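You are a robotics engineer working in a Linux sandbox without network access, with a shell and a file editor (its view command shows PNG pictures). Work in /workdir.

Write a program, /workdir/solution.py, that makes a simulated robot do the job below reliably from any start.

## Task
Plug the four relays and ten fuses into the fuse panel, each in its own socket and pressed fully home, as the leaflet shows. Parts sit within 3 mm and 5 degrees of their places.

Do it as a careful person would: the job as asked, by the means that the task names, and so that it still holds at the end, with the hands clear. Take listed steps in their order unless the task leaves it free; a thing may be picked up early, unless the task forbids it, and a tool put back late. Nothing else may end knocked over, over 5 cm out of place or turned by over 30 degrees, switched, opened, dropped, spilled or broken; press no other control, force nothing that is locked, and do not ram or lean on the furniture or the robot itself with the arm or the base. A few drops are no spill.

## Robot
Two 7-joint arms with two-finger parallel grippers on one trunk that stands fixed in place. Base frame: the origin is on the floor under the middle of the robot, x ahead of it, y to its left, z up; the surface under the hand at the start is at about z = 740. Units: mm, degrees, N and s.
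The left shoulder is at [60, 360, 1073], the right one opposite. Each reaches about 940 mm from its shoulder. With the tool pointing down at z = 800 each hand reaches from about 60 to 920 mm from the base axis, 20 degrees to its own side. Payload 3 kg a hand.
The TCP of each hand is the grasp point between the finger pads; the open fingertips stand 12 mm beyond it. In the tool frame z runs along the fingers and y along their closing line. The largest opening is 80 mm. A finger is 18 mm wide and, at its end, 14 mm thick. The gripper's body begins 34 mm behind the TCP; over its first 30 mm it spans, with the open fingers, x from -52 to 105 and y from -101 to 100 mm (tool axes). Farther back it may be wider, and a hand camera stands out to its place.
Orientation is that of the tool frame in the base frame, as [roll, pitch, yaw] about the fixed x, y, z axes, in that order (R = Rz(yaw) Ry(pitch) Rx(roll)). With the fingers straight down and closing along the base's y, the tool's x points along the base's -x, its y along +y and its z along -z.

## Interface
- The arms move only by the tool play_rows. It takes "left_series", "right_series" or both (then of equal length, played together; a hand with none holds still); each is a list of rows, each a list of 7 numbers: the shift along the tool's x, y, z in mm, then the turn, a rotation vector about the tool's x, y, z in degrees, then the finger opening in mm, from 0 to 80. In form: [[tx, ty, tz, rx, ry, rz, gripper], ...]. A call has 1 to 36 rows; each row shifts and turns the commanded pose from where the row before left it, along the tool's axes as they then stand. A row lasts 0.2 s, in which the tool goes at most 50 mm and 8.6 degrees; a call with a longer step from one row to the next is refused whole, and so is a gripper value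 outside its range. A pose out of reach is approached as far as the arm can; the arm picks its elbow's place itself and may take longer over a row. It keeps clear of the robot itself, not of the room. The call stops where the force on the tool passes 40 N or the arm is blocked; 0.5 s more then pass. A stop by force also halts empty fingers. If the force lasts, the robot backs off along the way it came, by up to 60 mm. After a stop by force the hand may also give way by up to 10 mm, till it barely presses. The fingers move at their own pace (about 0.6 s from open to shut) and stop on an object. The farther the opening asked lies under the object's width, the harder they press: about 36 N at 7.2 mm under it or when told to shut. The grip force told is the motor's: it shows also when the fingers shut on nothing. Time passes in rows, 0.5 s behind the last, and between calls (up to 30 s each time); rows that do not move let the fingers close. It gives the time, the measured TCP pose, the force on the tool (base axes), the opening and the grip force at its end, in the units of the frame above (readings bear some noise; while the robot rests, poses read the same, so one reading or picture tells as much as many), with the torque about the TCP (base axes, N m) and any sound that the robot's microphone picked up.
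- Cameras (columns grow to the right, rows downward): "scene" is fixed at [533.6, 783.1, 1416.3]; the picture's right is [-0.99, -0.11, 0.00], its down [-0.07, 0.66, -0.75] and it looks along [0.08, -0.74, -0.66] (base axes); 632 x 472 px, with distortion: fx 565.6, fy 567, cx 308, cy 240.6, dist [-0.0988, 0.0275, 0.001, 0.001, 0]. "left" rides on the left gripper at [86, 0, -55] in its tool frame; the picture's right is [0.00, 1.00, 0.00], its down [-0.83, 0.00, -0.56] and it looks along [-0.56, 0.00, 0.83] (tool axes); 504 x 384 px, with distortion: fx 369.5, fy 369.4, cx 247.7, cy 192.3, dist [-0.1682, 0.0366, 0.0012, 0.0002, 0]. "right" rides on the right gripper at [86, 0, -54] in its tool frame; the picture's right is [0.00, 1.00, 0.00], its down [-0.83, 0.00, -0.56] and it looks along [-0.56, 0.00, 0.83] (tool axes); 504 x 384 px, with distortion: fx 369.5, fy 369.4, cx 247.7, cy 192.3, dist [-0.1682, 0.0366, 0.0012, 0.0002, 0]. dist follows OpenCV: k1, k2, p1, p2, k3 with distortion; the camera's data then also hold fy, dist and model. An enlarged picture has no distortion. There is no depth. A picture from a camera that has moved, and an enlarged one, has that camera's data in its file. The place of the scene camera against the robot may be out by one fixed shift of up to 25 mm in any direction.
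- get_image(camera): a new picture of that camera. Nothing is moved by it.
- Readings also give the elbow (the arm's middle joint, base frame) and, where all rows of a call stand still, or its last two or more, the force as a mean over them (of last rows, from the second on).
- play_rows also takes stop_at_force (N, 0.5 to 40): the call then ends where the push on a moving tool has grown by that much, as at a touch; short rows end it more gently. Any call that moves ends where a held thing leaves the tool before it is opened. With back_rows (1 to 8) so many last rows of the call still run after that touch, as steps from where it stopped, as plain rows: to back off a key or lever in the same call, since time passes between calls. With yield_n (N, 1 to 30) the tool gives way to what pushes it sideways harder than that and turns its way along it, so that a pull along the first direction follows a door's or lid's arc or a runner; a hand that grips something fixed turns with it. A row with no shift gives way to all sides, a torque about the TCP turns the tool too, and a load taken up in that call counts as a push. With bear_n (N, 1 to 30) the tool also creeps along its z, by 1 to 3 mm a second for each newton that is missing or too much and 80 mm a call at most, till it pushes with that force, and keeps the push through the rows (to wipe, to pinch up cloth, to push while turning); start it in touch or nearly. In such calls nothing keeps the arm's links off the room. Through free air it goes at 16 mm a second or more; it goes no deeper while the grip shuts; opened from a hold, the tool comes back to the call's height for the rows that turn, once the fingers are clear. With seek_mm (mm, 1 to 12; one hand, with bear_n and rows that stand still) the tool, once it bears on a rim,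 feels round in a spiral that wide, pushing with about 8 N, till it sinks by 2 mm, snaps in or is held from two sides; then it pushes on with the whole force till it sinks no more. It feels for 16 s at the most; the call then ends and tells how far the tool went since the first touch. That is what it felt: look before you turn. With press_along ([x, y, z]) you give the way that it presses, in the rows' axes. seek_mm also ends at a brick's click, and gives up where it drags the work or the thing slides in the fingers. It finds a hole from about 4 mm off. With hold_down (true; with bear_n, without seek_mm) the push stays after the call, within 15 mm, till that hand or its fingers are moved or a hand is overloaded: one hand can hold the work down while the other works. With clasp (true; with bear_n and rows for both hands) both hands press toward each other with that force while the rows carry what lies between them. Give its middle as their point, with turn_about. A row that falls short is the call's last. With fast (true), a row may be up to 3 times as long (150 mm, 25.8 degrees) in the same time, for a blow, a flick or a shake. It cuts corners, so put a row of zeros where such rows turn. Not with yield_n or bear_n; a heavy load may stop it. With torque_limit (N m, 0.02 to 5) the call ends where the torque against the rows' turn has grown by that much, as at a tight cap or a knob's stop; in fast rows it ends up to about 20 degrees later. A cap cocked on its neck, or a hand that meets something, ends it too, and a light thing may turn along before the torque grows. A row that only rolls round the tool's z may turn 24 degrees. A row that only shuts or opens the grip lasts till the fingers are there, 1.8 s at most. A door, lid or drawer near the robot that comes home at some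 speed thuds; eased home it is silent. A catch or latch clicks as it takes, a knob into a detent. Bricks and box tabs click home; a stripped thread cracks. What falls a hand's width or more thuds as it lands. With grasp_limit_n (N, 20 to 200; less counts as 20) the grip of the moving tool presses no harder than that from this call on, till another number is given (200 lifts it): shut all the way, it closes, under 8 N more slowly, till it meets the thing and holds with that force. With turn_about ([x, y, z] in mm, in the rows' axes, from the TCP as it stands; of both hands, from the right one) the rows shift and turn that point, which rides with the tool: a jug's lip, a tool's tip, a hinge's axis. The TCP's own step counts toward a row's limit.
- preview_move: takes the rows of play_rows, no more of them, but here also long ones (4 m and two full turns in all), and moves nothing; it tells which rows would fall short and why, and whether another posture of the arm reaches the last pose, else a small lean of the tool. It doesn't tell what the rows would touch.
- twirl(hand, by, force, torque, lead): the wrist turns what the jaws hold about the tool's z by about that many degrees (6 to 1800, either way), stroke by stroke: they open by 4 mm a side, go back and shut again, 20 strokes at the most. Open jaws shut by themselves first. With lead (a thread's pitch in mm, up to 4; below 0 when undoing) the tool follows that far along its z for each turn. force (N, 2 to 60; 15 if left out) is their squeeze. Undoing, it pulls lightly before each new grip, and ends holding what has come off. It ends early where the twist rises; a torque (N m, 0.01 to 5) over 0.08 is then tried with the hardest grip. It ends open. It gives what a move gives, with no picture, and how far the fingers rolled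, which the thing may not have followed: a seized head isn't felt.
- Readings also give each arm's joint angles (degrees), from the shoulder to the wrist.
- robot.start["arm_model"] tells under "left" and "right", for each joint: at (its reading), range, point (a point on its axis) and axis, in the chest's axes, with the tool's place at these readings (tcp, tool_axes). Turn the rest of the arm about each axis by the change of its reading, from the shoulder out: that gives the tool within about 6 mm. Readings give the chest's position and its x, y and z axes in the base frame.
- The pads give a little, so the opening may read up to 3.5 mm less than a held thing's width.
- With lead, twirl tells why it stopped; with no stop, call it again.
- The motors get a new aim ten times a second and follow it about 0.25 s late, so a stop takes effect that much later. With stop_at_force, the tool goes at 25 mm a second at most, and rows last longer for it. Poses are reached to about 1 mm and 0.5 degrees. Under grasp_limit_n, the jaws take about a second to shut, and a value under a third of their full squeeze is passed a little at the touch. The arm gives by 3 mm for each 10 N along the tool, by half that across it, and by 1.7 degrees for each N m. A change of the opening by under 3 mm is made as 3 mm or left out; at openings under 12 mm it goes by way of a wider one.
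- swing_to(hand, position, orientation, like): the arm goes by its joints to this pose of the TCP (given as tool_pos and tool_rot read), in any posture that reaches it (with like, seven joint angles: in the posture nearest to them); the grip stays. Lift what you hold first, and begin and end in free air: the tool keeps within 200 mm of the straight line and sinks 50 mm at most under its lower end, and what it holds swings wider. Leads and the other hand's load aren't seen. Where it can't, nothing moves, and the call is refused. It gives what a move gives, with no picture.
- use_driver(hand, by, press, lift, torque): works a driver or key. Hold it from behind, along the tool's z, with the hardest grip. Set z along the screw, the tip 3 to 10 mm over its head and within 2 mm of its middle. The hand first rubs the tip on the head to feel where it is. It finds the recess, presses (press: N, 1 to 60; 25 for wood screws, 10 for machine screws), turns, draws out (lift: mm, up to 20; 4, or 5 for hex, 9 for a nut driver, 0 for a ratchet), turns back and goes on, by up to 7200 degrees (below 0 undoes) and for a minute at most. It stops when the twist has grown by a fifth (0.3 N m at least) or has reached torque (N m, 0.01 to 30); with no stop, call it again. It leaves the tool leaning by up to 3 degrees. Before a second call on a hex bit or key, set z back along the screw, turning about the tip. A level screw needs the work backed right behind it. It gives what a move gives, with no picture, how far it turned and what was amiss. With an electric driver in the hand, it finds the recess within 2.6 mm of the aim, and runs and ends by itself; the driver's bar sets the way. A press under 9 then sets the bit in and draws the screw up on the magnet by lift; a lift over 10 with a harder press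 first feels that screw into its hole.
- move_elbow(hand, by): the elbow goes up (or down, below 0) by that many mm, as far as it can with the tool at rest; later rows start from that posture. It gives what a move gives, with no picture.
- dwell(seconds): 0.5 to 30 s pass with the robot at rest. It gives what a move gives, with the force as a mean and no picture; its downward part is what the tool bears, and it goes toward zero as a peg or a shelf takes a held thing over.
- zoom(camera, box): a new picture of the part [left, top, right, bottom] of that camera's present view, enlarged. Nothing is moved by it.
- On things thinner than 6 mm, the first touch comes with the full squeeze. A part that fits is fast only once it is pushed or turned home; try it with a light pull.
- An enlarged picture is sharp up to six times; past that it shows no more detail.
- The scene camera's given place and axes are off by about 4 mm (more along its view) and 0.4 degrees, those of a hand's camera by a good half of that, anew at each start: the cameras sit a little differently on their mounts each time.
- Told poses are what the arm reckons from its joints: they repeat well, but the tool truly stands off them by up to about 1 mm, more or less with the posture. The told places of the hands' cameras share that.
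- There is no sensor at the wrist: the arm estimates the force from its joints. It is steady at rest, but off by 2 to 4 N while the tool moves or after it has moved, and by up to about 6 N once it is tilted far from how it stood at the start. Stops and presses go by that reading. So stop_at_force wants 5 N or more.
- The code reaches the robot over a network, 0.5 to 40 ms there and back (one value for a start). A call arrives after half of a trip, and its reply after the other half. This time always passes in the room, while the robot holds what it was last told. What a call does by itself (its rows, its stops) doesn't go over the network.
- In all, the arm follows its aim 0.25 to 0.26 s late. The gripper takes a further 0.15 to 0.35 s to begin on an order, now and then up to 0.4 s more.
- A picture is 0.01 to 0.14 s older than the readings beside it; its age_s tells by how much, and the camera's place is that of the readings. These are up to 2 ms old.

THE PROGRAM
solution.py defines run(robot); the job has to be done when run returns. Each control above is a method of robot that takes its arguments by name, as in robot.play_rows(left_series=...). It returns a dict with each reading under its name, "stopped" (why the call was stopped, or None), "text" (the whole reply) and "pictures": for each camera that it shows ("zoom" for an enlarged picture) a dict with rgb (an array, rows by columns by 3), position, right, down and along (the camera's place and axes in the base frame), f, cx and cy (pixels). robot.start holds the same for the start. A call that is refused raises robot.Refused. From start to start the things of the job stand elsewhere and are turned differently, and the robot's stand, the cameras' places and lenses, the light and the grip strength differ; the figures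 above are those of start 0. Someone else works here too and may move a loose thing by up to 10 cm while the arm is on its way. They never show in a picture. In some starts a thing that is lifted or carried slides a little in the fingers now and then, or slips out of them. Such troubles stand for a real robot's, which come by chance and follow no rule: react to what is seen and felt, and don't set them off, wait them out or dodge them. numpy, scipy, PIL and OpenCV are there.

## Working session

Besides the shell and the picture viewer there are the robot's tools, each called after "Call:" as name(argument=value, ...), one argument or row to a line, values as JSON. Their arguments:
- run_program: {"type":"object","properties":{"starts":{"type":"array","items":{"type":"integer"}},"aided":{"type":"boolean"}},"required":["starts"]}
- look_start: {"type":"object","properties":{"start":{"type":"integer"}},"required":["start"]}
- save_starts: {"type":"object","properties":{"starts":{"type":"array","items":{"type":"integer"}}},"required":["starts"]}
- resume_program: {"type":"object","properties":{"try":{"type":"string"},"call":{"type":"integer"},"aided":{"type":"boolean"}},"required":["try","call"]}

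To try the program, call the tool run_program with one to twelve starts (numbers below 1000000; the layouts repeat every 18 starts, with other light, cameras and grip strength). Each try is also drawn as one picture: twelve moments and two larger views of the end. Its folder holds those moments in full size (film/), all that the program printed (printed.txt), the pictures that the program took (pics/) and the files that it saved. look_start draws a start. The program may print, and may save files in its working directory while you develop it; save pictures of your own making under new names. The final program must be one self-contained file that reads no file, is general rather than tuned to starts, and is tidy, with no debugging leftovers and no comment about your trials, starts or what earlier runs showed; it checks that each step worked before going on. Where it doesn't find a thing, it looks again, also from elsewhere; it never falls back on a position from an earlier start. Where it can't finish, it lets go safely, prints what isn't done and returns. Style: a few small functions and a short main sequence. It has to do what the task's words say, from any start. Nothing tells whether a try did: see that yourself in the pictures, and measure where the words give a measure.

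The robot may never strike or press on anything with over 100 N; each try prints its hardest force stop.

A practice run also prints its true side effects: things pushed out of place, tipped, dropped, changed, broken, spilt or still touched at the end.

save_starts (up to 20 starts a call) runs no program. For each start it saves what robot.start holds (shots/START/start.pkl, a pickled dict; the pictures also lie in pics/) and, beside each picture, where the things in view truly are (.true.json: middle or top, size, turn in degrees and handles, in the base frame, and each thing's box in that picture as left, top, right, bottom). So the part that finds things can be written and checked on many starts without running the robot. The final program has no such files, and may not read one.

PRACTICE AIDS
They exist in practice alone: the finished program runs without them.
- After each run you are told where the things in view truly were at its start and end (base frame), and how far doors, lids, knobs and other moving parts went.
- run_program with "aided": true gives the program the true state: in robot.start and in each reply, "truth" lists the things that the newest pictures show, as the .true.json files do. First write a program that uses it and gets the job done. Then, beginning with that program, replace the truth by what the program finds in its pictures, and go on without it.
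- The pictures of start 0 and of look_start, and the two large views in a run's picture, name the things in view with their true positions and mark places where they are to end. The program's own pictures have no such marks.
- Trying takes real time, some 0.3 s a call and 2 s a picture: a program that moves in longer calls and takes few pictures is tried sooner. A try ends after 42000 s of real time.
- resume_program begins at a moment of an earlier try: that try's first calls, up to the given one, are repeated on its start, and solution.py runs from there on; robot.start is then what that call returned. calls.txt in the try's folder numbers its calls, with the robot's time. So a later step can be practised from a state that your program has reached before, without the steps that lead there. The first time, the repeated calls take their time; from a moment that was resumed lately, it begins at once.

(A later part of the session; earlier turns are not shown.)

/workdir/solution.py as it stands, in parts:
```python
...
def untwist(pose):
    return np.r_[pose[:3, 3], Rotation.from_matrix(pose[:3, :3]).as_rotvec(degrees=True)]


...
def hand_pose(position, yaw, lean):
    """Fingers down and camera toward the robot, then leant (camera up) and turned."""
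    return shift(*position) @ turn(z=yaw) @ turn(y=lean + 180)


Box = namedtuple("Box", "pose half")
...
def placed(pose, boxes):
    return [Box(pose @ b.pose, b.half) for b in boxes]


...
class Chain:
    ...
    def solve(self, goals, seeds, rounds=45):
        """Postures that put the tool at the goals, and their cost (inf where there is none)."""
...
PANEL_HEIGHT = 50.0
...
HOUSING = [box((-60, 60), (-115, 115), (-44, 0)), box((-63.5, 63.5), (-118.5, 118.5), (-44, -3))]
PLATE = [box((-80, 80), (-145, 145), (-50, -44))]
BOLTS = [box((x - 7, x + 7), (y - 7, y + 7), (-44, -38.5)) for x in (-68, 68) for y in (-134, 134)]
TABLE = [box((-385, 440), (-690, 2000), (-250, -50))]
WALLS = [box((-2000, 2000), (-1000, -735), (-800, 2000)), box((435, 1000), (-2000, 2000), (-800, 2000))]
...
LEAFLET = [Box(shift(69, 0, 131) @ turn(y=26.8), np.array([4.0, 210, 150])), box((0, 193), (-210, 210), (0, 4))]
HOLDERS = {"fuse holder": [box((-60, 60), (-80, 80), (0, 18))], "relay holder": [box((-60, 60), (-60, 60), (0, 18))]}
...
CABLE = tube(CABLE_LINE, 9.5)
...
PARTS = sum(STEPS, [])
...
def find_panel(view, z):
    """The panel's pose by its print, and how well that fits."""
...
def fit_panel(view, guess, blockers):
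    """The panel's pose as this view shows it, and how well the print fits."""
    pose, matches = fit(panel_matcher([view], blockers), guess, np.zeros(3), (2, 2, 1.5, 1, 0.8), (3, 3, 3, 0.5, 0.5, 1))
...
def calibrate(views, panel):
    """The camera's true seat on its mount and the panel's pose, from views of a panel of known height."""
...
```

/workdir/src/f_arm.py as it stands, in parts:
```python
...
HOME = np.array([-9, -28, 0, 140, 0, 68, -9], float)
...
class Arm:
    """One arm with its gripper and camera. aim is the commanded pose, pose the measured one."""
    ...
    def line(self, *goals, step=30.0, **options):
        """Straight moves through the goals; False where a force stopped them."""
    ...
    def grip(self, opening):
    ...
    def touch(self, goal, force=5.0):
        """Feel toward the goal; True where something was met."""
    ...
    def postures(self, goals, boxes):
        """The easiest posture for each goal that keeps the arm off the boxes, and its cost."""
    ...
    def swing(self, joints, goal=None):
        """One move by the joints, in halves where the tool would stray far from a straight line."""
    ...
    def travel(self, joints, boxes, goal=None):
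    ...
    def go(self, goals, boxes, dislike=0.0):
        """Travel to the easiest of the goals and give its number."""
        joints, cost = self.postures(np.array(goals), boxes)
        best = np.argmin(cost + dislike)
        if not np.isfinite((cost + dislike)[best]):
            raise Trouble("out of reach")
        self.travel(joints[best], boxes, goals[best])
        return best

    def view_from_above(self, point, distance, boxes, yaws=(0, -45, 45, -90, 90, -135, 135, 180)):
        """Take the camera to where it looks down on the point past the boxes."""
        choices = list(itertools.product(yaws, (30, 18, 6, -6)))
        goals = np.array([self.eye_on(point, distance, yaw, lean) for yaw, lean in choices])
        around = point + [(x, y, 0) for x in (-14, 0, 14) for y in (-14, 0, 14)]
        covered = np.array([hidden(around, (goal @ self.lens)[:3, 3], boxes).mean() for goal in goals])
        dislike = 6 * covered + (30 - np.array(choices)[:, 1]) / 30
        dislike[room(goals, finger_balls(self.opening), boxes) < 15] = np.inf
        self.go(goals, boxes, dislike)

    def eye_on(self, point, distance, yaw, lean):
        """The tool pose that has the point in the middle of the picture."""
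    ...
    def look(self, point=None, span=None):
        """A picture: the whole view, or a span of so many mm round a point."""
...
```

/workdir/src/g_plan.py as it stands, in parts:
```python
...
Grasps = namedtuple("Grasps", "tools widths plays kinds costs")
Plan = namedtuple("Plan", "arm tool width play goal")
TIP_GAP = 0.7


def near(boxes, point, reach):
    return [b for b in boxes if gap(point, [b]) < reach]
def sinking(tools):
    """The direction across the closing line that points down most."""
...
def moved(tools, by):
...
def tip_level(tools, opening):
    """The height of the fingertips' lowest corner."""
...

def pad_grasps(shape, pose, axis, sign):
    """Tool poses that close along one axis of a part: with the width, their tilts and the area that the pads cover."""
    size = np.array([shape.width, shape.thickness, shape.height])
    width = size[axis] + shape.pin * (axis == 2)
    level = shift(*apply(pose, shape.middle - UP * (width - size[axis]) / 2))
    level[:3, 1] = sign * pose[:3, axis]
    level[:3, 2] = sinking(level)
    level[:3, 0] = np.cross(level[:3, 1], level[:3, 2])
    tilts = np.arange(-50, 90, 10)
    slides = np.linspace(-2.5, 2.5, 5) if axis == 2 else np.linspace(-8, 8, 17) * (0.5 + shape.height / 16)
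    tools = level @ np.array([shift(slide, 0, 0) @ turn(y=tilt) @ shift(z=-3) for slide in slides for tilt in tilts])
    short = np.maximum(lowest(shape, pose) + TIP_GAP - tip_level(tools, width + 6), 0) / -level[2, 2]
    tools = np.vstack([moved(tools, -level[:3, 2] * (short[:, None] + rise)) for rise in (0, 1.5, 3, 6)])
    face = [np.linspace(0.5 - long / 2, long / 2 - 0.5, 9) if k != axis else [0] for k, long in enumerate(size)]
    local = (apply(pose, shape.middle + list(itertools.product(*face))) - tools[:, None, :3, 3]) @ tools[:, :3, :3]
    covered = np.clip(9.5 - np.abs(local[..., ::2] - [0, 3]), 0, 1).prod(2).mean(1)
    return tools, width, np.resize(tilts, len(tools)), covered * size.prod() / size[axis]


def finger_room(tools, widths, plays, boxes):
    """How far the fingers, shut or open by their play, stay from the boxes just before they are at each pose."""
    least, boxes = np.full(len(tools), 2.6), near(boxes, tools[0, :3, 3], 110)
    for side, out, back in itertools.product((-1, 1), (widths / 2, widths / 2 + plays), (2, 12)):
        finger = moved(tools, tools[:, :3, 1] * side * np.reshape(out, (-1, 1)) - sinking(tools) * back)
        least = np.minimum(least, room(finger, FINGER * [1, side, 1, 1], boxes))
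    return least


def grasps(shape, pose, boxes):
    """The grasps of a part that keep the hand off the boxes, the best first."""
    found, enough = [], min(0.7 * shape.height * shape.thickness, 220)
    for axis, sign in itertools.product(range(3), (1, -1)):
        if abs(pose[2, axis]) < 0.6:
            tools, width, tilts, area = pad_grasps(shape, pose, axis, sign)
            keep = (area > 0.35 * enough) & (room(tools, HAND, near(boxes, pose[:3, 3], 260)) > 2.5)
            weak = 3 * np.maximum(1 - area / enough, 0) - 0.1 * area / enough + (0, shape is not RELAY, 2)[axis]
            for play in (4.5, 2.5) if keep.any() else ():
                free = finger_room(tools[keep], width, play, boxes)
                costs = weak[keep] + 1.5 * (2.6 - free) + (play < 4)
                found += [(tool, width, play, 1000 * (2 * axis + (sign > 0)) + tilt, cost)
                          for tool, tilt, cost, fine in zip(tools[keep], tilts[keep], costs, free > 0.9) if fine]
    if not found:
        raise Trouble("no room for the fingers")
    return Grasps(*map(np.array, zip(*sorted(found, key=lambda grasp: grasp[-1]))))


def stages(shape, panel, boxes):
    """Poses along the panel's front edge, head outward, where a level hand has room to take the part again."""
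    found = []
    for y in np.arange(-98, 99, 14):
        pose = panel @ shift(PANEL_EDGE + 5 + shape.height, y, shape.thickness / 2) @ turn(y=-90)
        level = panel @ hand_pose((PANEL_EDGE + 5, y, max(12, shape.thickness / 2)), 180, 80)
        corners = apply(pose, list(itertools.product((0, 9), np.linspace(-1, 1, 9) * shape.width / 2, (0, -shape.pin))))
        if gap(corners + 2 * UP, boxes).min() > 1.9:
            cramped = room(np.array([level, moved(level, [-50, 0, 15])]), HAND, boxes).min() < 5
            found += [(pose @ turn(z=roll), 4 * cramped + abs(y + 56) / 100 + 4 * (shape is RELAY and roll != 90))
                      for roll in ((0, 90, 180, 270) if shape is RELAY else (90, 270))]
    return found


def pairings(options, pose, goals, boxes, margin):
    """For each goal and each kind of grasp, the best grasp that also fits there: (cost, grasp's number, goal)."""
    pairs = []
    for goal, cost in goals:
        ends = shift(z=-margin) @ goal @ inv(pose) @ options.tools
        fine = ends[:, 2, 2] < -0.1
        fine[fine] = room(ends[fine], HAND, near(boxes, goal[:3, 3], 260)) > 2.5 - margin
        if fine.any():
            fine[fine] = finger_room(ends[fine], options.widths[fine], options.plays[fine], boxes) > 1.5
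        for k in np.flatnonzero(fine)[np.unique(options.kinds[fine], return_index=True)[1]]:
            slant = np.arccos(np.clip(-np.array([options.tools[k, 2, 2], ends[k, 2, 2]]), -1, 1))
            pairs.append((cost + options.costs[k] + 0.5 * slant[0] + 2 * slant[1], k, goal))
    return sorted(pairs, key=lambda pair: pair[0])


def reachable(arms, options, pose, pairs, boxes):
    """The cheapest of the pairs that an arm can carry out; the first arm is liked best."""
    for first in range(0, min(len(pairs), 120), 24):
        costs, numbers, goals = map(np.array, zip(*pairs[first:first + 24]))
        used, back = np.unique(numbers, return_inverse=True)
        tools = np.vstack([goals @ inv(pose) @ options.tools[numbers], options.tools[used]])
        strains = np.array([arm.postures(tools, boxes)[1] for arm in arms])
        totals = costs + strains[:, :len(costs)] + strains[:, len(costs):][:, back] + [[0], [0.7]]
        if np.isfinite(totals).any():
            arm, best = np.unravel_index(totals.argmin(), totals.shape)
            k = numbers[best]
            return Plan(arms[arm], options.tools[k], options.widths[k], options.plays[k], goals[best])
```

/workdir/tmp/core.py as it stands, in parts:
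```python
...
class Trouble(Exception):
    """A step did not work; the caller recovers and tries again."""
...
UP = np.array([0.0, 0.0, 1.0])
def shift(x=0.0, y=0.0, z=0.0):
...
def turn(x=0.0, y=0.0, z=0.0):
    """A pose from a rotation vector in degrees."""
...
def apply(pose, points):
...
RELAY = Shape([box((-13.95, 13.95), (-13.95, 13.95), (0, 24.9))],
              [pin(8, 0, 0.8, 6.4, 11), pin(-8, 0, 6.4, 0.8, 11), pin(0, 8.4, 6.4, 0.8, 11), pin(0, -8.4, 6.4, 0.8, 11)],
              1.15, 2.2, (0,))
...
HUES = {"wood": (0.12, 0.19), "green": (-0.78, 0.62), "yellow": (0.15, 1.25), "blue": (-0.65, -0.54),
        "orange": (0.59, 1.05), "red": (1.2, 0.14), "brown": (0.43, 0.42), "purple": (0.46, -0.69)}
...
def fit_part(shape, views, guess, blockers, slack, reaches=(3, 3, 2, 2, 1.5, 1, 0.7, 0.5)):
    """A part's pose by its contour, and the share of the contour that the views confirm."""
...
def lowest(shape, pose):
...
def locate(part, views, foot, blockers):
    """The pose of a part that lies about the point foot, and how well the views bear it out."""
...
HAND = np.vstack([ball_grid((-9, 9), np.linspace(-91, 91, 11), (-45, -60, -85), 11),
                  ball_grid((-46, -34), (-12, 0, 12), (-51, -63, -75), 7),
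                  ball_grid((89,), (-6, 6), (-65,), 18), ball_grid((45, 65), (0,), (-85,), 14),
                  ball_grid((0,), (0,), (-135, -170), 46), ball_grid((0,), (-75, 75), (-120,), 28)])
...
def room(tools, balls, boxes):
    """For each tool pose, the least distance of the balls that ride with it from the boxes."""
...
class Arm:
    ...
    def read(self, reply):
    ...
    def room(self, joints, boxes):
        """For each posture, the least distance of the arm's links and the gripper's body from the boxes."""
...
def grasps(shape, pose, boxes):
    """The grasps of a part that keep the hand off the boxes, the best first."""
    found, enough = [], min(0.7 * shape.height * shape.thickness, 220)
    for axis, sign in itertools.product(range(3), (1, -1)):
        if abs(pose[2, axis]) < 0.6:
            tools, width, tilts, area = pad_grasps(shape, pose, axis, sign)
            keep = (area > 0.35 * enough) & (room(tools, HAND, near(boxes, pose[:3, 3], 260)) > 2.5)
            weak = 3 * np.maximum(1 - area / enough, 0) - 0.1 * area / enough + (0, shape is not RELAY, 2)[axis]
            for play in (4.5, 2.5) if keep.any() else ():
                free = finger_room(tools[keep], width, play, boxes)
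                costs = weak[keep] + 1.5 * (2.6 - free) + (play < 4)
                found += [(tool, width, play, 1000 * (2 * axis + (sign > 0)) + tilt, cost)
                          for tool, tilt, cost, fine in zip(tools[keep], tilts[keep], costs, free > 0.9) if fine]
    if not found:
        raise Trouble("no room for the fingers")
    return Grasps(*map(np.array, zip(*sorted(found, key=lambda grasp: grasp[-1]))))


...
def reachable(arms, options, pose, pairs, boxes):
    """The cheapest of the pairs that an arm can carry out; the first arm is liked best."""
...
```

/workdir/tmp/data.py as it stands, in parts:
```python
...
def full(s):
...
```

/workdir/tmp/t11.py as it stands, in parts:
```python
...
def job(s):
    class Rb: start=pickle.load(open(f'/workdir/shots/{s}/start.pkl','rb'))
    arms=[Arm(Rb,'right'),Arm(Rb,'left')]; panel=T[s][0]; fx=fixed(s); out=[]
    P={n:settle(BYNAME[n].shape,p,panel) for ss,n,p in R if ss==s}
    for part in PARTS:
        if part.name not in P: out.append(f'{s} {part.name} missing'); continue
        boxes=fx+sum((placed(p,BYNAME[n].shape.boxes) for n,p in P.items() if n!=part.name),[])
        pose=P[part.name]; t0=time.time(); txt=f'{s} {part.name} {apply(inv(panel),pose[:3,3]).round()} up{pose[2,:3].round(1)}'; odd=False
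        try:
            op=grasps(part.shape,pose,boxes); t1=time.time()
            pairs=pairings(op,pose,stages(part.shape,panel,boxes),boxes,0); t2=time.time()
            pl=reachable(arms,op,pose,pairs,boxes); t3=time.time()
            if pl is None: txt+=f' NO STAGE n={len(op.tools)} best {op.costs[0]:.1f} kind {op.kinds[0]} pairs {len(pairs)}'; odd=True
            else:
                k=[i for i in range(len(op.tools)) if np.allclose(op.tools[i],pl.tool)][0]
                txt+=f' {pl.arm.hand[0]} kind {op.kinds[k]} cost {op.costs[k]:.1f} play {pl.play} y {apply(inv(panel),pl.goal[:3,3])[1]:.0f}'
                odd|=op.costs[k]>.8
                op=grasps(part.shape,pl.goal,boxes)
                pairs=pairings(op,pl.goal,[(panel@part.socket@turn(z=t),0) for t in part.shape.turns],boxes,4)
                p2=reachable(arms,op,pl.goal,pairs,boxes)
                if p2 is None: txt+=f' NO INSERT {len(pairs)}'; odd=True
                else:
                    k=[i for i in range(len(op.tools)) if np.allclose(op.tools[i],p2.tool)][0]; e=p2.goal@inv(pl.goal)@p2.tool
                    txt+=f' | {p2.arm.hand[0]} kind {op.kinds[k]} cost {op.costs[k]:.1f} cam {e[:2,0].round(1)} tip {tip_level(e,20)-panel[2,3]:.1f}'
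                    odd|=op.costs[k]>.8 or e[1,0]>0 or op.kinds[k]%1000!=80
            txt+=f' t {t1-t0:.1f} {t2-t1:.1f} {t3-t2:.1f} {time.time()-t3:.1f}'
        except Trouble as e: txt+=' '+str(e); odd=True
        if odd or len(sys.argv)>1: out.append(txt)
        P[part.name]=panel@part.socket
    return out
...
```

View /workdir/tmp/v.png

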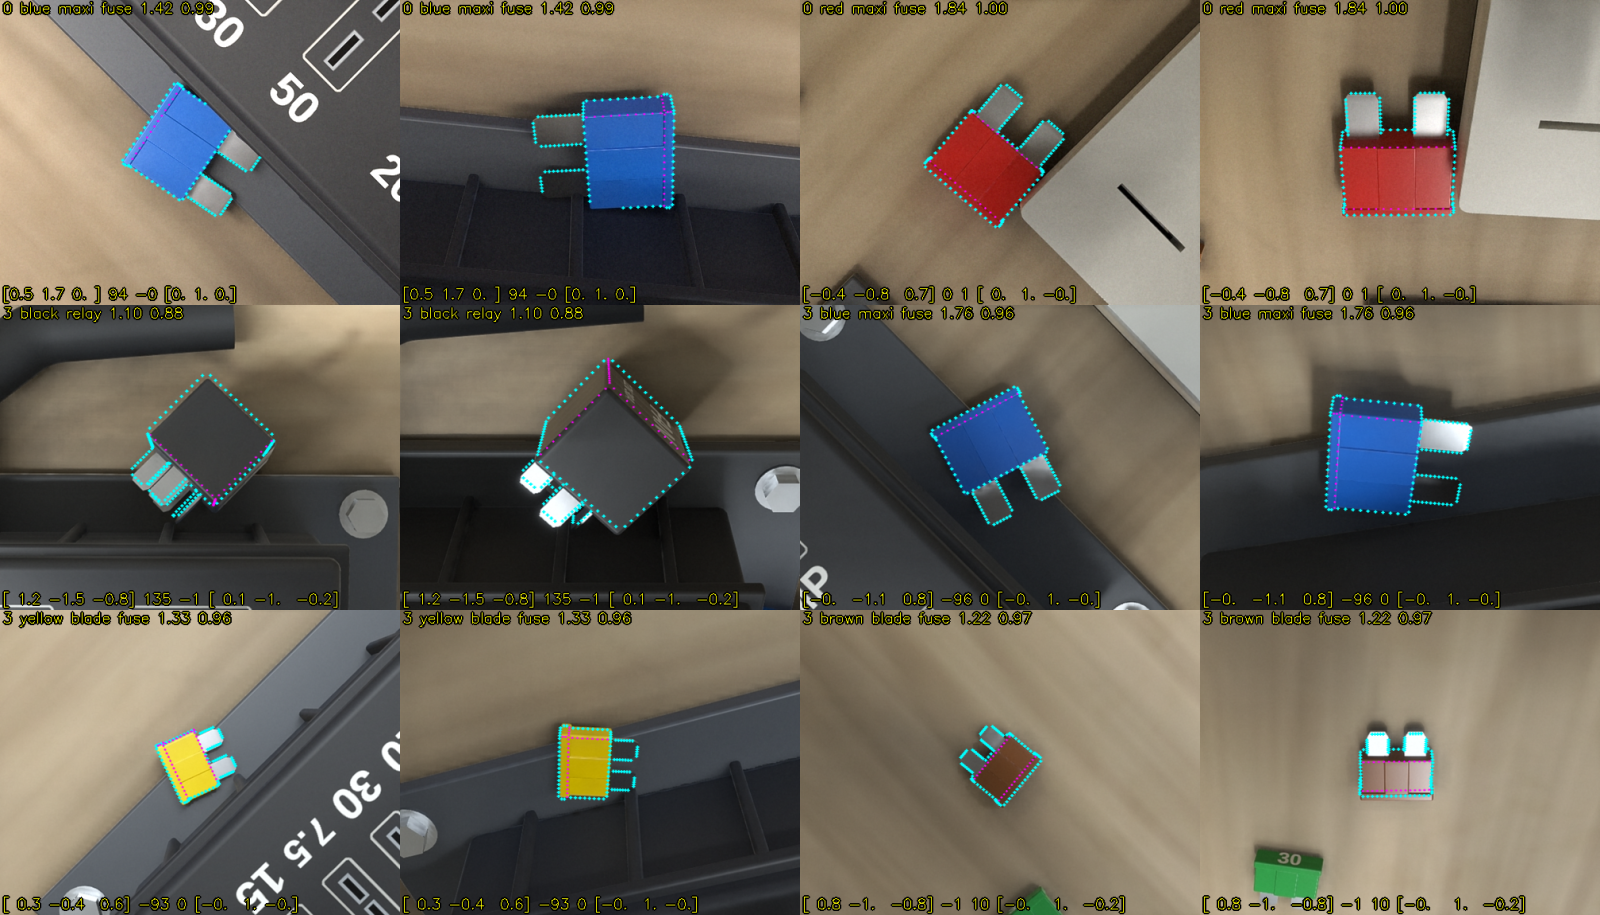

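```bash
cd /workdir; python - <<'E'
import re
s=open('src/g_plan.py').read()
a=s.index('def pad_grasps'); b=s.index('def finger_room')
s=s[:a]+'''def covered(tools, points):
    """For each tool pose, the share of the points that lie between the pads."""
    local = (points - tools[:, None, :3, 3]) @ tools[:, :3, :3]
    return np.clip(9.5 - np.abs(local[..., ::2] - [0, 3]), 0, 1).prod(2).mean(1)


def pad_grasps(shape, pose, axis, sign, askew):
    """Tool poses that close about along one axis of a part: with the width, their tilts and how well the pads hold."""
    size = np.array([shape.width, shape.thickness, shape.height])
    width = size[axis] + shape.pin * (axis == 2)
    level = shift(*apply(pose, shape.middle - UP * (width - size[axis]) / 2))
    level[:3, 1] = turn(z=askew)[:3, :3] @ pose[:3, axis] * sign
    level[:3, 2] = sinking(level)
    level[:3, 0] = np.cross(level[:3, 1], level[:3, 2])
    tools = level @ SLIDES_AND_TILTS
    short = np.maximum(lowest(shape, pose) + TIP_GAP - tip_level(tools, width + 6), 0) / -level[2, 2]
    tools = np.vstack([moved(tools, -level[:3, 2] * (short[:, None] + rise)) for rise in (0, 1.5, 3, 6)])
    face = [np.linspace(0.5 - long / 2, long / 2 - 0.5, 9) if k != axis else [0] for k, long in enumerate(size)]
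    area = covered(tools, apply(pose, shape.middle + list(itertools.product(*face)))) * size.prod() / size[axis]
    hold = area / min(0.7 * shape.height * shape.thickness, 220)
    if axis == 2:
        tips = [b.pose[:3, 3] + b.half * [t, t, -1] for b in shape.pins for t in np.linspace(-1, 1, 5)]
        hold = np.minimum(hold, 1.3 * covered(tools, apply(pose, tips)))
    return tools, width + 18 * np.sin(np.radians(abs(askew))), np.resize(TILTS, len(tools)), hold


'''+s[b:]
a=s.index('def grasps'); b=s.index('def stages')
s=s[:a]+'''def grasps(shape, pose, boxes, askews=(0,)):
    """The grasps of a part that keep the hand off the boxes, the best first."""
    found = []
    for axis, sign, askew in itertools.product(np.flatnonzero(np.abs(pose[2, :3]) < 0.6), (1, -1), askews):
        tools, width, tilts, hold = pad_grasps(shape, pose, axis, sign, askew)
        left = hold > 0.35
        left[left] = room(tools[left], HAND, near(boxes, pose[:3, 3], 200)) > 2
        weak = 3 * np.maximum(1 - hold, 0) - 0.1 * hold + (0, shape is not RELAY, 1.5)[axis] + abs(askew) / 10
        for play in (4.5, 2.5):
            numbers = np.flatnonzero(left)
            free = finger_room(tools[left], width, play, near(boxes, pose[:3, 3], 90))
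            found += [(tools[k], width, play, 1000 * (2 * axis + (sign > 0)) + tilts[k], weak[k] + 1.5 * (2.6 - f) + (play < 4))
                      for k, f in zip(numbers, free) if f > 0.9]
            left[left] = free < 2.6
    return Grasps(*map(np.array, zip(*sorted(found, key=lambda grasp: grasp[-1])))) if found else None


'''+s[b:]
a=s.index('def pairings'); b=s.index('def reachable')
s=s[:a]+'''def firsts(kinds, wanted):
    """The numbers of the first wanted item of each kind."""
    return np.flatnonzero(wanted)[np.unique(kinds[wanted], return_index=True)[1]]


def pairings(options, pose, goals, boxes, floor):
    """For each kind of grasp, the best grasp and goal that fit together: (cost, the grasp's number, goal)."""
    pairs = {}
    for goal, cost in goals:
        ends = goal @ inv(pose) @ options.tools
        numbers = firsts(options.kinds, (ends[:, 2, 2] < -0.1) & (tip_level(ends, 30) > floor))
        numbers = numbers[room(ends[numbers], HAND, near(boxes, goal[:3, 3], 200)) > 2.5]
        free = finger_room(ends[numbers], options.widths[numbers], 2.5, near(boxes, goal[:3, 3], 90))
        for k in numbers[free > 1]:
            slant = np.arccos(np.clip(-np.array([options.tools[k, 2, 2], ends[k, 2, 2]]), -1, 1))
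            pair = cost + options.costs[k] + 0.5 * slant[0] + 2 * slant[1], k, goal
            key = options.kinds[k], ends[k, 0, 0] + ends[k, 1, 0] > 0
            pairs[key] = min(pairs.get(key, pair), pair, key=lambda p: p[0])
    return sorted(pairs.values(), key=lambda p: p[0])


'''+s[b:]
s=s.replace('''TIP_GAP = 0.7
''','''TIP_GAP = 0.7
TILTS = np.arange(-50, 90, 10)
SLIDES_AND_TILTS = np.array([shift(x) @ turn(y=tilt) @ shift(z=-3) for x in np.arange(-15, 16, 1.5) for tilt in TILTS])
''')
s=s.replace("least, boxes = np.full(len(tools), 2.6), near(boxes, tools[0, :3, 3], 110)","least = np.full(len(tools), 2.6)")
s=s.replace("for first in range(0, min(len(pairs), 120), 24):","for first in range(0, len(pairs), 24):")
open('src/g_plan.py','w').write(s)
s=open('tmp/t11.py').read()
s=s.replace("op=grasps(part.shape,pose,boxes); t1=time.time()","""op=grasps(part.shape,pose,boxes)
            if op is None or op.costs[0]>2.5: op=grasps(part.shape,pose,boxes,(0,-10,10,-20,20)); txt+=' askew'
            t1=time.time()
            if op is None: raise Trouble('no grasp')""")
s=s.replace("stages(part.shape,panel,boxes),boxes,0)","stages(part.shape,panel,boxes),boxes,panel[2,3]+.2)").replace("boxes,4)","boxes,panel[2,3]+3)")
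s=s.replace("odd|=op.costs[k]>.8 or e[1,0]>0","odd|=op.costs[k]>1.3 or e[1,0]>0").replace("odd|=op.costs[k]>.8\n","odd|=op.costs[k]>1.6\n")
open('tmp/t11.py','w').write(s)
E
export OMP_NUM_THREADS=1 OPENBLAS_NUM_THREADS=1; timeout 570 python tmp/t11.py | cut -c1-170
```

```text
0 blue maxi fuse [-76.  17. -40.] up[0. 1. 0.] r kind 5000 cost 2.5 play 4.5 y -56 | r kind 1080 cost 0.6 cam [-0. -1.] tip 3.3 t 0.5 0.3 0.4 1.9
0 red maxi fuse [  76. -207.  -45.] up[ 0.  1. -0.] r kind 5000 cost 2.6 play 4.5 y -56 | r kind 1080 cost 0.6 cam [-0. -1.] tip 3.3 t 1.0 0.3 0.5 1.9
1 black relay [234. 277. -36.] up[ 0. -1. -0.] NO STAGE n=1012 best -0.1 kind 1000 pairs 18 t 0.4 0.5 0.7 0.0
2 grey relay [102. 119. -36.] up[-0. -1.  0.] r kind 5000 cost 1.9 play 4.5 y -56 | r kind 80 cost -0.1 cam [-0. -1.] tip 5.0 t 1.8 0.6 0.6 2.6
2 orange maxi fuse [ 109. -256.  -46.] up[-0.  1. -0.] r kind 0 cost -0.1 play 4.5 y -56 | l kind 1080 cost 0.6 cam [0. 1.] tip 3.3 t 0.8 0.7 1.1 2.2
2 green maxi fuse [ 204. -219.  -45.] up[ 0.  1. -0.] r kind 0 cost 0.0 play 4.5 y -56 | l kind 1080 cost 0.6 cam [0. 1.] tip 3.3 t 0.5 0.6 1.1 2.1
2 red maxi fuse [ 144. -188.  -45.] up[-0.  1. -0.] r kind 0 cost -0.1 play 4.5 y -56 | l kind 1080 cost 0.6 cam [0. 1.] tip 3.3 t 0.6 0.5 1.1 2.0
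2 yellow blade fuse [-119.  -39.  -47.] up[-0.  1. -0.] l kind 4000 cost 1.4 play 4.5 y -56 | l kind 1080 cost 1.2 cam [0. 1.] tip 3.3 t 0.3 0.2 0.5 0.9
2 purple blade fuse [ -31. -155.  -47.] up[ 0.  1. -0.] askew r kind 4000 cost 3.6 play 4.5 y -14 | r kind 1080 cost 1.2 cam [-0. -1.] tip 3.3 t 2.4 0.3 0.1 2.1
3 black relay [ 82. -75. -31.] up[ 0.1 -1.  -0.2] askew r kind 1000 cost 1.9 play 4.5 y -56 | r kind 80 cost -0.1 cam [-0. -1.] tip 5.0 t 8.5 0.5 0.5 3.2
3 blue maxi fuse [  -5. -140.  -39.] up[-0.  1. -0.] r kind 5010 cost 2.1 play 4.5 y -56 | r kind 1080 cost 0.6 cam [-0. -1.] tip 3.3 t 0.8 0.3 0.3 1.7
3 green maxi fuse [ 196. -367.  -46.] up[-0.  1. -0.] r kind 4030 cost 3.1 play 4.5 y -56 | r kind 1080 cost 0.6 cam [-0. -1.] tip 3.3 t 0.2 0.4 0.5 1.7
3 yellow blade fuse [-75. -73. -41.] up[-0.  1. -0.] askew r kind 4000 cost 3.6 play 4.5 y -56 | r kind 1080 cost 1.2 cam [-0. -1.] tip 3.3 t 2.2 0.2 0.4 0.7
4 black relay [-64. 159. -36.] up[0.  1.  0.1] l kind 4000 cost 1.4 play 4.5 y -56 | l kind 1080 cost -0.1 cam [0. 1.] tip 5.0 t 1.6 0.5 0.7 2.9
4 red maxi fuse [ 138. -220.  -45.] up[ 0.  1. -0.] r kind 4990 cost 2.1 play 4.5 y -56 | r kind 1080 cost 0.6 cam [-0. -1.] tip 3.3 t 0.4 0.2 0.3 1.5
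4 blue blade fuse [ 81. -77. -41.] up[ 0.  1. -0.] askew NO STAGE n=3 best 6.5 kind 4010 pairs 1 t 2.1 0.2 0.1 0.0
5 orange maxi fuse [  -5. -167.  -46.] up[0. 1. 0.] r kind 5000 cost 2.2 play 4.5 y -56 | r kind 1080 cost 0.6 cam [ 0. -1.] tip 3.3 t 0.6 0.2 0.2 1.7
5 yellow blade fuse [  61. -148.  -40.] up[-0.3  0.9 -0.3] askew r kind 4990 cost 2.6 play 4.5 y -56 | r kind 1080 cost 1.2 cam [ 0. -1.] tip 3.2 t 0.5 0.1 0.2 0.7
5 green blade fuse [ 164. -214.  -47.] up[ 0.  1. -0.] r kind 4990 cost 1.7 play 4.5 y -56 | r kind 1080 cost 1.2 cam [ 0. -1.] tip 3.2 t 0.1 0.2 0.4 0.9
6 yellow relay missing
6 green maxi fuse [-175.  -65.  -38.] up[0. 0. 1.] r kind 60 cost 1.5 play 4.5 y -56 | l kind 1080 cost 0.6 cam [-0.  1.] tip 3.3 t 1.2 0.2 0.4 1.2
6 red maxi fuse [-155. -252.  -46.] up[ 0.  1. -0.] r kind 0 cost -0.1 play 4.5 y -56 | l kind 1080 cost 0.6 cam [-0.  1.] tip 3.3 t 0.8 0.5 1.2 1.6
6 yellow blade fuse [-224. -299.  -47.] up[-0.  1. -0.] r kind 0 cost -0.1 play 4.5 y -56 | l kind 1080 cost 1.2 cam [-0.  1.] tip 3.3 t 0.1 0.4 0.9 0.6
7 blue maxi fuse [ 155. -238.  -45.] up[-0.  1. -0.] r kind 4010 cost 2.1 play 4.5 y -56 | r kind 1080 cost 0.6 cam [-0. -1.] tip 3.3 t 0.4 0.3 0.3 1.6
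7 yellow blade fuse [105. -84. -41.] up[-1. -0.  0.] askew NO STAGE n=210 best 2.8 kind 3010 pairs 0 t 14.8 0.1 0.0 0.0
7 green blade fuse [ 93. -57. -47.] up[ 0.  1. -0.] askew r kind 5000 cost 5.6 play 4.5 y -56 | r kind 1080 cost 1.2 cam [-0. -1.] tip 3.2 t 1.8 0.2 0.3 0.8
8 green maxi fuse [  60. -391.  -45.] up[-0.  1. -0.] r kind 5000 cost 2.1 play 4.5 y -56 | r kind 1080 cost 0.6 cam [-0. -1.] tip 3.3 t 0.7 0.6 1.1 2.0
9 red maxi fuse [ 84.  50. -41.] up[0.3 0.9 0. ] l kind 5020 cost 2.3 play 4.5 y -56 | r kind 1080 cost 0.6 cam [-0. -1.] tip 3.3 t 0.9 0.2 0.2 1.9
10 green maxi fuse [ 90. -46. -40.] up[ 0.  1. -0.] askew r kind 0 cost 5.1 play 2.5 y -56 | r kind 1080 cost 0.6 cam [-0. -1.] tip 3.3 t 3.9 0.2 0.1 1.6
10 blue blade fuse [-91. -39. -36.] up[-0.4  0.  -0.9] NO STAGE n=627 best 0.7 kind 2970 pairs 0 t 2.0 0.1 0.0 0.0
11 black relay [-116.   55.  -36.] up[ 0. -1.  0.] r kind 1000 cost -0.1 play 4.5 y -84 | r kind 960 cost -0.1 cam [0.  0.6] tip 4.3 t 0.9 0.3 0.8 2.0
11 green relay [-143.  -47.  -36.] up[ 0. -1.  0.] r kind 1000 cost -0.1 play 4.5 y -56 | r kind 60 cost -0.1 cam [-0.  -0.9] tip 3.2 t 0.7 0.4 0.8 1.8
11 grey relay [124. 365. -36.] up[ 0. -1.  0.] l kind -10 cost -0.1 play 4.5 y -56 | r kind 70 cost -0.1 cam [-0.  -0.9] tip 3.9 t 0.5 0.6 0.6 2.2
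11 blue maxi fuse [ 140. -265.  -45.] up[ 0.  1. -0.] r kind 980 cost 0.9 play 4.5 y -56 | l kind 1080 cost 0.6 cam [0. 1.] tip 3.3 t 0.5 0.4 0.6 1.6
11 orange maxi fuse [  41. -168.  -46.] up[ 0.  1. -0.] r kind 5010 cost 2.5 play 4.5 y -56 | r kind 1080 cost 0.6 cam [-0. -1.] tip 3.3 t 0.7 0.3 0.3 1.8
11 green maxi fuse [ 85.  19. -40.] up[ 0.1  1.  -0.2] askew no grasp
11 green blade fuse [ 82. -79. -43.] up[ 0.   1.  -0.3] NO STAGE n=75 best 0.1 kind 1020 pairs 4 t 0.4 0.1 0.1 0.0
11 blue blade fuse [ 129. -146.  -47.] up[-0.  1. -0.] NO STAGE n=18 best 0.2 kind 1010 pairs 3 t 0.2 0.1 0.1 0.0
11 purple blade fuse [  76. -238.  -47.] up[ 0.  1. -0.] askew r kind 0 cost 2.1 play 4.5 y -56 | r kind 1080 cost 1.2 cam [-0. -1.] tip 3.2 t 0.9 0.3 0.4 1.2
12 orange maxi fuse [ 123. -148.  -46.] up[ 0.  1. -0.] r kind 5000 cost 2.1 play 4.5 y -56 | r kind 1080 cost 0.6 cam [-0. -1.] tip 3.3 t 0.5 0.3 0.4 1.6
13 black relay [-179.  187.  -36.] up[ 0. -1. -0.] r kind 1000 cost -0.1 play 4.5 y -56 | r kind 960 cost -0.1 cam [0.  0.6] tip 4.3 t 0.7 0.5 0.8 1.7
13 green relay [185. 270. -36.] up[ 0. -1. -0.] l kind 5040 cost 1.4 play 4.5 y -56 | r kind 960 cost -0.1 cam [0.  0.6] tip 4.3 t 0.5 0.5 0.8 1.8
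13 grey relay [-208.   65.  -36.] up[ 0. -1.  0.] r kind 0 cost -0.1 play 4.5 y -56 | r kind 960 cost -0.1 cam [0.  0.6] tip 4.3 t 1.0 0.6 0.8 2.1
13 yellow relay [106. 198. -36.] up[-0. -1. -0.] l kind 5030 cost 1.4 play 4.5 y -56 | r kind 970 cost -0.1 cam [0.  0.5] tip 3.2 t 0.9 0.4 0.4 2.8
13 blue maxi fuse [-120. -168.  -45.] up[-0.  1. -0.] r kind 0 cost 0.3 play 4.5 y -56 | l kind 1080 cost 0.6 cam [0. 1.] tip 3.3 t 0.5 0.4 0.8 1.4
13 orange maxi fuse [  60. -410.  -46.] up[ 0.  1. -0.] r kind 0 cost -0.1 play 4.5 y -56 | l kind 1080 cost 0.6 cam [0. 1.] tip 3.3 t 0.2 0.5 0.7 1.5
13 green maxi fuse [-113. -367.  -46.] up[-0.  1. -0.] r kind 0 cost -0.1 play 4.5 y -56 | l kind 1080 cost 0.6 cam [0. 1.] tip 3.3 t 0.2 0.6 0.9 1.8
13 red maxi fuse [ 104. -232.  -45.] up[ 0.  1. -0.] r kind 1000 cost -0.1 play 4.5 y -56 | l kind 1080 cost 0.6 cam [0. 1.] tip 3.3 t 0.4 0.4 0.8 1.6
13 yellow blade fuse [-132.   -8.  -47.] up[ 0.  1. -0.] r kind 1000 cost -0.1 play 4.5 y -56 | l kind 1080 cost 1.2 cam [0. 1.] tip 3.2 t 0.3 0.2 0.2 0.7
13 green blade fuse [ 77. -49. -41.] up[-0.  1. -0.] askew r kind 0 cost 2.8 play 4.5 y -70 | r kind 1080 cost 1.2 cam [-0. -1.] tip 3.3 t 1.9 0.1 0.1 0.8
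14 black relay [-246.  177.  -36.] up[-0. -1. -0.] l kind 1000 cost -0.1 play 4.5 y -56 | l kind 960 cost -0.1 cam [0.  0.6] tip 4.3 t 0.5 0.5 0.8 1.8
14 green relay [-149.  297.  -36.] up[-0. -1. -0.] l kind 1000 cost -0.1 play 4.5 y -56 | r kind 60 cost -0.1 cam [-0.  -0.9] tip 3.2 t 0.5 0.7 0.9 2.5
14 grey relay [104. 188. -36.] up[-0. -1. -0.] l kind 0 cost -0.1 play 4.5 y -56 | r kind 70 cost -0.1 cam [-0.  -0.9] tip 3.9 t 1.6 0.8 0.9 2.8
14 blue maxi fuse [ 96. -71. -43.] up[0.2 1.  0.1] askew l kind 4000 cost 5.0 play 4.5 y -56 | l kind -10 cost 0.4 cam [-0.  -0.2] tip 3.3 t 4.7 0.4 0.3 2.0
14 orange maxi fuse [  82. -110.  -39.] up[ 0.4  0.9 -0. ] NO STAGE n=222 best 2.2 kind 5030 pairs 8 t 1.4 0.3 0.3 0.0
14 green blade fuse [ 146. -182.  -47.] up[ 0.  1. -0.] r kind 4980 cost 2.8 play 4.5 y -70 | r kind 1080 cost 1.2 cam [-0. -1.] tip 3.3 t 0.3 0.4 0.8 1.1
15 green blade fuse [ 109. -102.  -47.] up[ 0.  1. -0.] askew r kind 5000 cost 3.4 play 4.5 y -56 | r kind 1080 cost 1.2 cam [-0. -1.] tip 3.3 t 1.9 0.2 0.2 1.2
16 red maxi fuse [ -52. -134.  -40.] up[-0.  1. -0.] askew r kind 0 cost 2.2 play 4.5 y -56 | r kind 1080 cost 0.6 cam [-0. -1.] tip 3.3 t 4.2 0.3 0.8 1.4
16 yellow blade fuse [  69. -141.  -41.] up[ 0.  1. -0.] askew r kind 5000 cost 2.4 play 4.5 y -56 | r kind 1080 cost 1.2 cam [-0. -1.] tip 3.3 t 2.1 0.2 0.4 0.6
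16 purple blade fuse [  30. -178.  -47.] up[-0.  1.  0.] askew r kind 3990 cost 4.8 play 4.5 y -98 | r kind 1080 cost 1.2 cam [-0. -1.] tip 3.3 t 1.7 0.2 0.2 1.1
17 black relay [152. 179. -36.] up[-0. -1. -0.] l kind 980 cost -0.1 play 4.5 y -84 | l kind 960 cost -0.1 cam [-0.   0.6] tip 4.3 t 1.1 0.5 0.9 2.8
17 green relay [-93. 175. -36.] up[-0. -1. -0.] l kind 1000 cost -0.1 play 4.5 y -84 | r kind 60 cost -0.1 cam [ 0.  -0.9] tip 3.2 t 1.1 0.6 1.0 3.1
17 grey relay [-212.  124.  -36.] up[-0. -1. -0.] r kind 1000 cost -0.1 play 4.5 y -84 | r kind 70 cost -0.1 cam [ 0.  -0.9] tip 3.9 t 0.7 0.9 1.2 3.5
17 blue maxi fuse [-140. -139.  -46.] up[0. 1. 0.] r kind -10 cost 1.9 play 4.5 y -56 | l kind -10 cost 0.4 cam [ 0.  -0.2] tip 3.3 t 0.4 0.5 0.9 2.0
17 orange maxi fuse [ 162. -265.  -46.] up[ 0.  1. -0.] r kind -10 cost 0.4 play 4.5 y -56 | l kind -10 cost 0.4 cam [ 0.  -0.2] tip 3.3 t 0.9 0.7 1.0 2.0
17 red maxi fuse [ 135. -203.  -46.] up[ 0.  1. -0.] r kind 4990 cost 2.1 play 4.5 y -56 | r kind 1080 cost 0.6 cam [ 0. -1.] tip 3.3 t 0.8 0.5 0.9 1.9
17 purple blade fuse [ -34. -139.  -41.] up[-0.  1. -0.] askew r kind 990 cost 3.7 play 2.5 y -56 | r kind 1080 cost 1.2 cam [ 0. -1.] tip 3.3 t 2.2 0.3 0.3 1.3
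```

```bash
cd /workdir; cat > src/h_job.py <<'E'


# ---------------------------------------------------------------- handling the parts

class Bench:
    """What is known of the table, and the two arms, of which only the first is away from its home."""

    def __init__(self, robot):
        self.arms = [Arm(robot, "right"), Arm(robot, "left")]
        self.panel, self.fixed, self.poses = None, [], {}

    def boxes(self, but=None):
        """All that is in the way, except for one part."""
        others = [part for part in PARTS if part is not but and part.name in self.poses]
        return sum((placed(self.poses[part.name], part.shape.boxes) for part in others), self.fixed)

    def use(self, arm):
        if arm is not self.arms[0]:
            self.arms[0].travel(HOME, self.boxes())
            self.arms.reverse()
        return arm

    def socket(self, part):
        return self.panel @ part.socket


def settled(shape, pose, boxes):
    """A pose that is nearly level, set exactly level on what is under it."""
    axis = np.abs(pose[2, :3]).argmax()
    if abs(pose[2, axis]) < 0.997:
        return pose
    middle = apply(pose, shape.middle)
    pose = shift(*middle) @ turn(*np.degrees(np.cross(pose[:3, axis] * np.sign(pose[2, axis]), UP))) @ shift(*-middle) @ pose
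    tops = np.array([b.pose[2, 3] + b.half[2] for b in near(boxes, middle, shape.radius)] + [0.0]) - lowest(shape, pose)
    drop = tops[np.abs(tops).argmin()]
    return shift(z=drop) @ pose if abs(drop) < 2 else pose


def inspect(bench, part):
    """Look at a part from two sides and note its pose."""
    boxes, point = bench.boxes(part), apply(bench.poses[part.name], part.shape.middle)
    arm = bench.use(max(bench.arms, key=lambda arm: arm.side * point[1] + 60 * (arm is bench.arms[0])))
    views = []
    for yaws in ((-45, -20, -70, -110), (45, 20, 70, 110)):
        arm.view_from_above(point, 190, boxes, yaws)
        views.append(arm.look(point, 90))
    pose, score, share = locate(part, views, np.r_[point[:2], bench.panel[2, 3] - PANEL_HEIGHT], near(boxes, point, 200))
    bench.poses[part.name] = settled(part.shape, pose, bench.fixed)
    log("inspect", part.name, untwist(pose), score, share)


def plan_way(bench, part):
    """How to take a part to its socket, or else to the panel's edge."""
    shape, pose, boxes, top = part.shape, bench.poses[part.name], bench.boxes(part), bench.panel[2, 3]
    options = grasps(shape, pose, boxes)
    if options is None or options.costs[0] > 2.5:
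        options = grasps(shape, pose, boxes, (0, -10, 10, -20, 20))
    if options is None:
        raise Trouble("no room for the fingers")
    sockets = [(bench.socket(part) @ turn(z=angle), 0) for angle in shape.turns]
    plan = (reachable(bench.arms, options, pose, pairings(options, pose, sockets, boxes, top + 3), boxes)
            or reachable(bench.arms, options, pose, pairings(options, pose, stages(shape, bench.panel, boxes), boxes, top), boxes))
    if plan is None:
        raise Trouble("out of reach")
    return plan


def pick(bench, part, plan):
    """Grasp a part and lift it; gives its pose in the tool frame."""
    arm, shape, pose, boxes = bench.use(plan.arm), part.shape, bench.poses[part.name], bench.boxes(part)
    down = sinking(plan.tool)
    arm.approach(moved(plan.tool, -12 * down) @ shift(z=-45), plan.tool, bench.boxes())
    arm.grip(plan.width + 2 * plan.play)
    middle = apply(pose, shape.middle)
    view = arm.look(middle, 60)
    seen, share = fit_part(shape, [view], pose, near(boxes, middle, 150), (3, 3, 0.2, 0.02, 0.02, 5))
    log("pick", part.name, arm.hand, "lean", np.degrees(np.arccos(-plan.tool[2, 2])), "moved", apply(seen, shape.middle) - middle, untwist(seen @ inv(pose))[3:], share)
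    note("pick", part, view, pose=seen, panel=bench.panel)
    if share < 0.6:
        raise Trouble("it is not where it was")
    bench.poses[part.name], tool = seen, seen @ inv(pose) @ plan.tool
    low = tip_level(tool, plan.width) < lowest(shape, seen) + TIP_GAP + 0.6
    if not arm.line(moved(tool, -12 * down), moved(tool, -4 * down), step=5, stop_at_force=8):
        raise Trouble("the fingers met something")
    met = arm.touch(moved(tool, 3 * low * down))
    log(" touch", low, met, arm.pose[:3, 3] - tool[:3, 3], arm.force)
    arm.grip(0)
    hold = inv(arm.pose) @ seen
    hold[1, 3] = (inv(tool) @ seen)[1, 3]
    log(" shut", arm.width, plan.width, arm.pose[:3, 3] - tool[:3, 3], arm.force, untwist(hold))
    if not -4 < arm.width - plan.width < 2:
        raise Trouble("the fingers missed it")
    arm.holding = True
    arm.line(moved(arm.aim, -8 * down), moved(arm.aim, -45 * down), step=15)
    log(" lifted", arm.width, arm.stopped)
    return hold


def let_go(arm, plan):
    arm.holding = False
    arm.grip(plan.width + 5)
    arm.line(moved(arm.aim, 35 * UP))


def put(bench, part, plan, hold):
    """Lay the held part down at the plan's goal."""
    arm, tool = plan.arm, plan.goal @ inv(hold)
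    arm.approach(moved(tool, 35 * UP), tool, bench.boxes(part))
    arm.line(moved(tool, 6 * UP), step=5, stop_at_force=8)
    met = arm.touch(moved(tool, -2 * UP))
    log(" put", met, arm.pose[:3, 3] - tool[:3, 3], arm.force, arm.width)
    bench.poses[part.name] = moved(plan.goal, (arm.pose - tool)[:3, 3] * [1, 1, 0])
    let_go(arm, plan)


def sight(bench, part, arm, hold, goal):
    """From one picture of held part and socket: the part's pose in the tool frame, and the socket's pose."""
    shape, held, boxes = part.shape, arm.pose @ hold, near(bench.boxes(part), goal[:3, 3], 150)
    view = arm.look(apply(held, [0, 0, -shape.pin / 2]), 45)
    panel, printed, count = fit_panel(view, bench.panel, boxes + placed(held, shape.boxes), (2, 2, 1, 0.2, 0.2, 0.5))
    seen, share = fit_part(shape, [view], held, boxes, np.r_[2, 2, 2, 0.6 + 5 * np.abs(arm.pose[:3, 1])])
    log(" sight panel", untwist(inv(bench.panel) @ panel), printed, count, "part", untwist(inv(held) @ seen), share)
    note("sight", part, view, pose=seen, panel=panel, held=held, arm=arm.pose, panel0=bench.panel, goal=goal)
    return inv(arm.pose) @ seen, panel @ inv(bench.panel) @ goal


def plug(bench, part, plan, hold):
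    """Feel the held part's pins into their slots and push it in."""
    arm, shape = plan.arm, part.shape
    tool = plan.goal @ inv(hold)
    arm.approach(moved(tool, (shape.pin + 30) * UP), tool, bench.boxes(part))
    arm.line(moved(tool, (shape.pin + 5) * UP), step=5, stop_at_force=8)
    for attempt in range(4):
        hold, socket = sight(bench, part, arm, hold, plan.goal)
        tool = socket @ inv(hold)
        log(" off", untwist(inv(socket) @ arm.pose @ hold))
        arm.line(moved(tool, (shape.pin + 4) * UP), step=3)
        for height in (2.5, 1.2):
            slip = (arm.aim - arm.pose)[:3, 3] * [1, 1, 0]
            arm.line(moved(tool, (shape.pin + height) * UP + slip), step=3)
            log("  at", untwist(inv(socket) @ arm.pose @ hold), slip)
        met = arm.touch(moved(arm.aim, -(shape.pin + 1.2) * UP))
        depth = shape.pin - (inv(socket) @ arm.pose @ hold)[2, 3]
        log(" down", met, depth, untwist(inv(socket) @ arm.pose @ hold), arm.force, arm.reply["text"][-200:] if "sound" in arm.reply["text"] else "")
        if depth > 1.5:
            break
    for force in (10, 15, 20, 25, 30):
        arm.line(arm.aim, arm.aim, arm.aim, bear_n=force, press_along=(-arm.pose[2, :3]).tolist())
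        arm.aim = arm.pose
        log(" bear", force, untwist(inv(socket) @ arm.pose @ hold), arm.force, arm.stopped, [l for l in arm.reply["text"].split("\n") if not l.startswith(("left", "right", "chest", "time"))])
    sight(bench, part, arm, hold, plan.goal)
    bench.poses[part.name] = plan.goal
    let_go(arm, plan)
    note("done", part, arm.look(plan.goal[:3, 3], 60), pose=plan.goal, panel=bench.panel)
E
python - <<'E'
s=open('/workdir/src/f_arm.py').read()
s=s.replace('''    def view_from_above(''','''    def approach(self, start, end, boxes):
        """Travel to a pose in the posture that suits the end of the straight move from there."""
        joints, cost = self.postures(end[None], boxes)
        joints, more = self.chain.solve(start[None], joints, 20)
        if not np.isfinite(cost + more):
            raise Trouble("out of reach")
        self.travel(joints[0], boxes, start)

    def view_from_above(''')
open('/workdir/src/f_arm.py','w').write(s)
E
cat > src/x_aided.py <<'E'

import pickle, time, traceback
NOTES=[]; ROBOT=[None]
def log(*a):
    print(*[np.round(x,2) if isinstance(x,(float,np.ndarray)) else x for x in a])
def keep(v):
    d=dict(v.__dict__); [d.pop(k) for k in ('tone','chroma','light')]; d['fingers']=[tuple(b) for b in d['fingers']]; return d
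def note(what,part,view,**k):
    NOTES.append((what,part.name,keep(view),k))
def setup(robot):
    np.set_printoptions(precision=2,suppress=True,linewidth=200)
    truth={t['name']:t for t in robot.start['truth']}
    z=robot.zoom
    def zoom(**k):
        r=z(**k)
        for t in r.get('truth',[]): truth[t['name']]=t
        return r
    robot.zoom=zoom
    bench=Bench(robot); bench.arms[1].swing(HOME)
    a=bench.arms[0]
    a.go([a.eye_on(np.array([660,20,790.]),350,0,12)],[])
    v=a.look(); panel,sc=find_panel(v,790)
    bench.panel=panel=shift(*panel[:3,3])@turn(z=untwist(panel)[5])
    bench.fixed=boxes=placed(panel,HOUSING+TABLE+CABLE+WALLS)+placed(panel@shift(170,0,-50),[Box(LEAFLET[0].pose,np.array([4.,400,150]))])
    for a in list(bench.arms):
        bench.use(a)
        a.go([hand_pose(apply(panel,[-30,a.side*30,12+14]),0,0)],boxes)
        a.grip(20)
        t=a.touch(shift(z=-28)@a.aim)
        panel[2,3]=a.pose[2,3]-12
        a.opening=80.
        a.line(shift(z=50)@a.pose)
        views=[]
        for yaw,lean in ((0,25),(-60,10),(50,0)):
            p=apply(panel,[0,a.side*30,0])
            a.go([a.eye_on(p,230,yaw*a.side*f,lean-l) for f in (1,.6) for l in (0,15)],boxes,np.arange(4)*.3); views.append(a.look(p,170))
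        a.mount,panel=calibrate(views,panel); log('cal',untwist(a.mount),untwist(panel))
        a.go([a.eye_on(apply(panel,[-170,a.side*130,-50]),380,0,22)],boxes)
        a.cast=np.median(a.look().chroma.reshape(-1,2),0)-HUES['wood']
    bench.panel=panel
    b=placed(panel,HOUSING+PLATE+BOLTS+TABLE+WALLS+CABLE)
    t=truth['leaflet'] if 'leaflet' in truth else None
    b+=placed(shift(*t['centre'])@turn(z=t['yaw']+90)@shift(-96.5,0,-133),LEAFLET) if t else boxes[-1:]
    for n in HOLDERS: t=truth[n]; b+=placed(shift(*t['centre'])@turn(z=t['yaw']+90)@shift(z=-9),HOLDERS[n])
    bench.fixed=b
    for part in PARTS:
        if part.name in truth: bench.poses[part.name]=shift(*truth[part.name]['centre'])@turn(x=90)@shift(*-part.shape.middle)
    return bench,truth
def run(robot):
    bench,truth=setup(robot)
    for part in [PARTS[k] for k in (0,1,4,5,8,9)]:
        try:
            bench.poses[part.name]=shift(*truth[part.name]['centre'])@turn(x=90)@shift(*-part.shape.middle)
            inspect(bench,part)
            for k in range(2):
                plan=plan_way(bench,part)
                hold=pick(bench,part,plan)
                if plan.goal[2,2]>.9: plug(bench,part,plan,hold); break
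                put(bench,part,plan,hold)
        except Exception as e:
            log('FAILED',part.name,repr(e),traceback.format_exc()[-300:]); a=bench.arms[0]; a.holding=False; a.grip(45); a.line(moved(a.pose,60*UP))
        pickle.dump(NOTES,open('notes.pkl','wb'))
    bench.arms[0].travel(HOME,bench.boxes())
E
cat src/[a-w]_*.py src/x_aided.py > solution.py; python -c "import ast;ast.parse(open('solution.py').read())"
```

```text
(no output)
```

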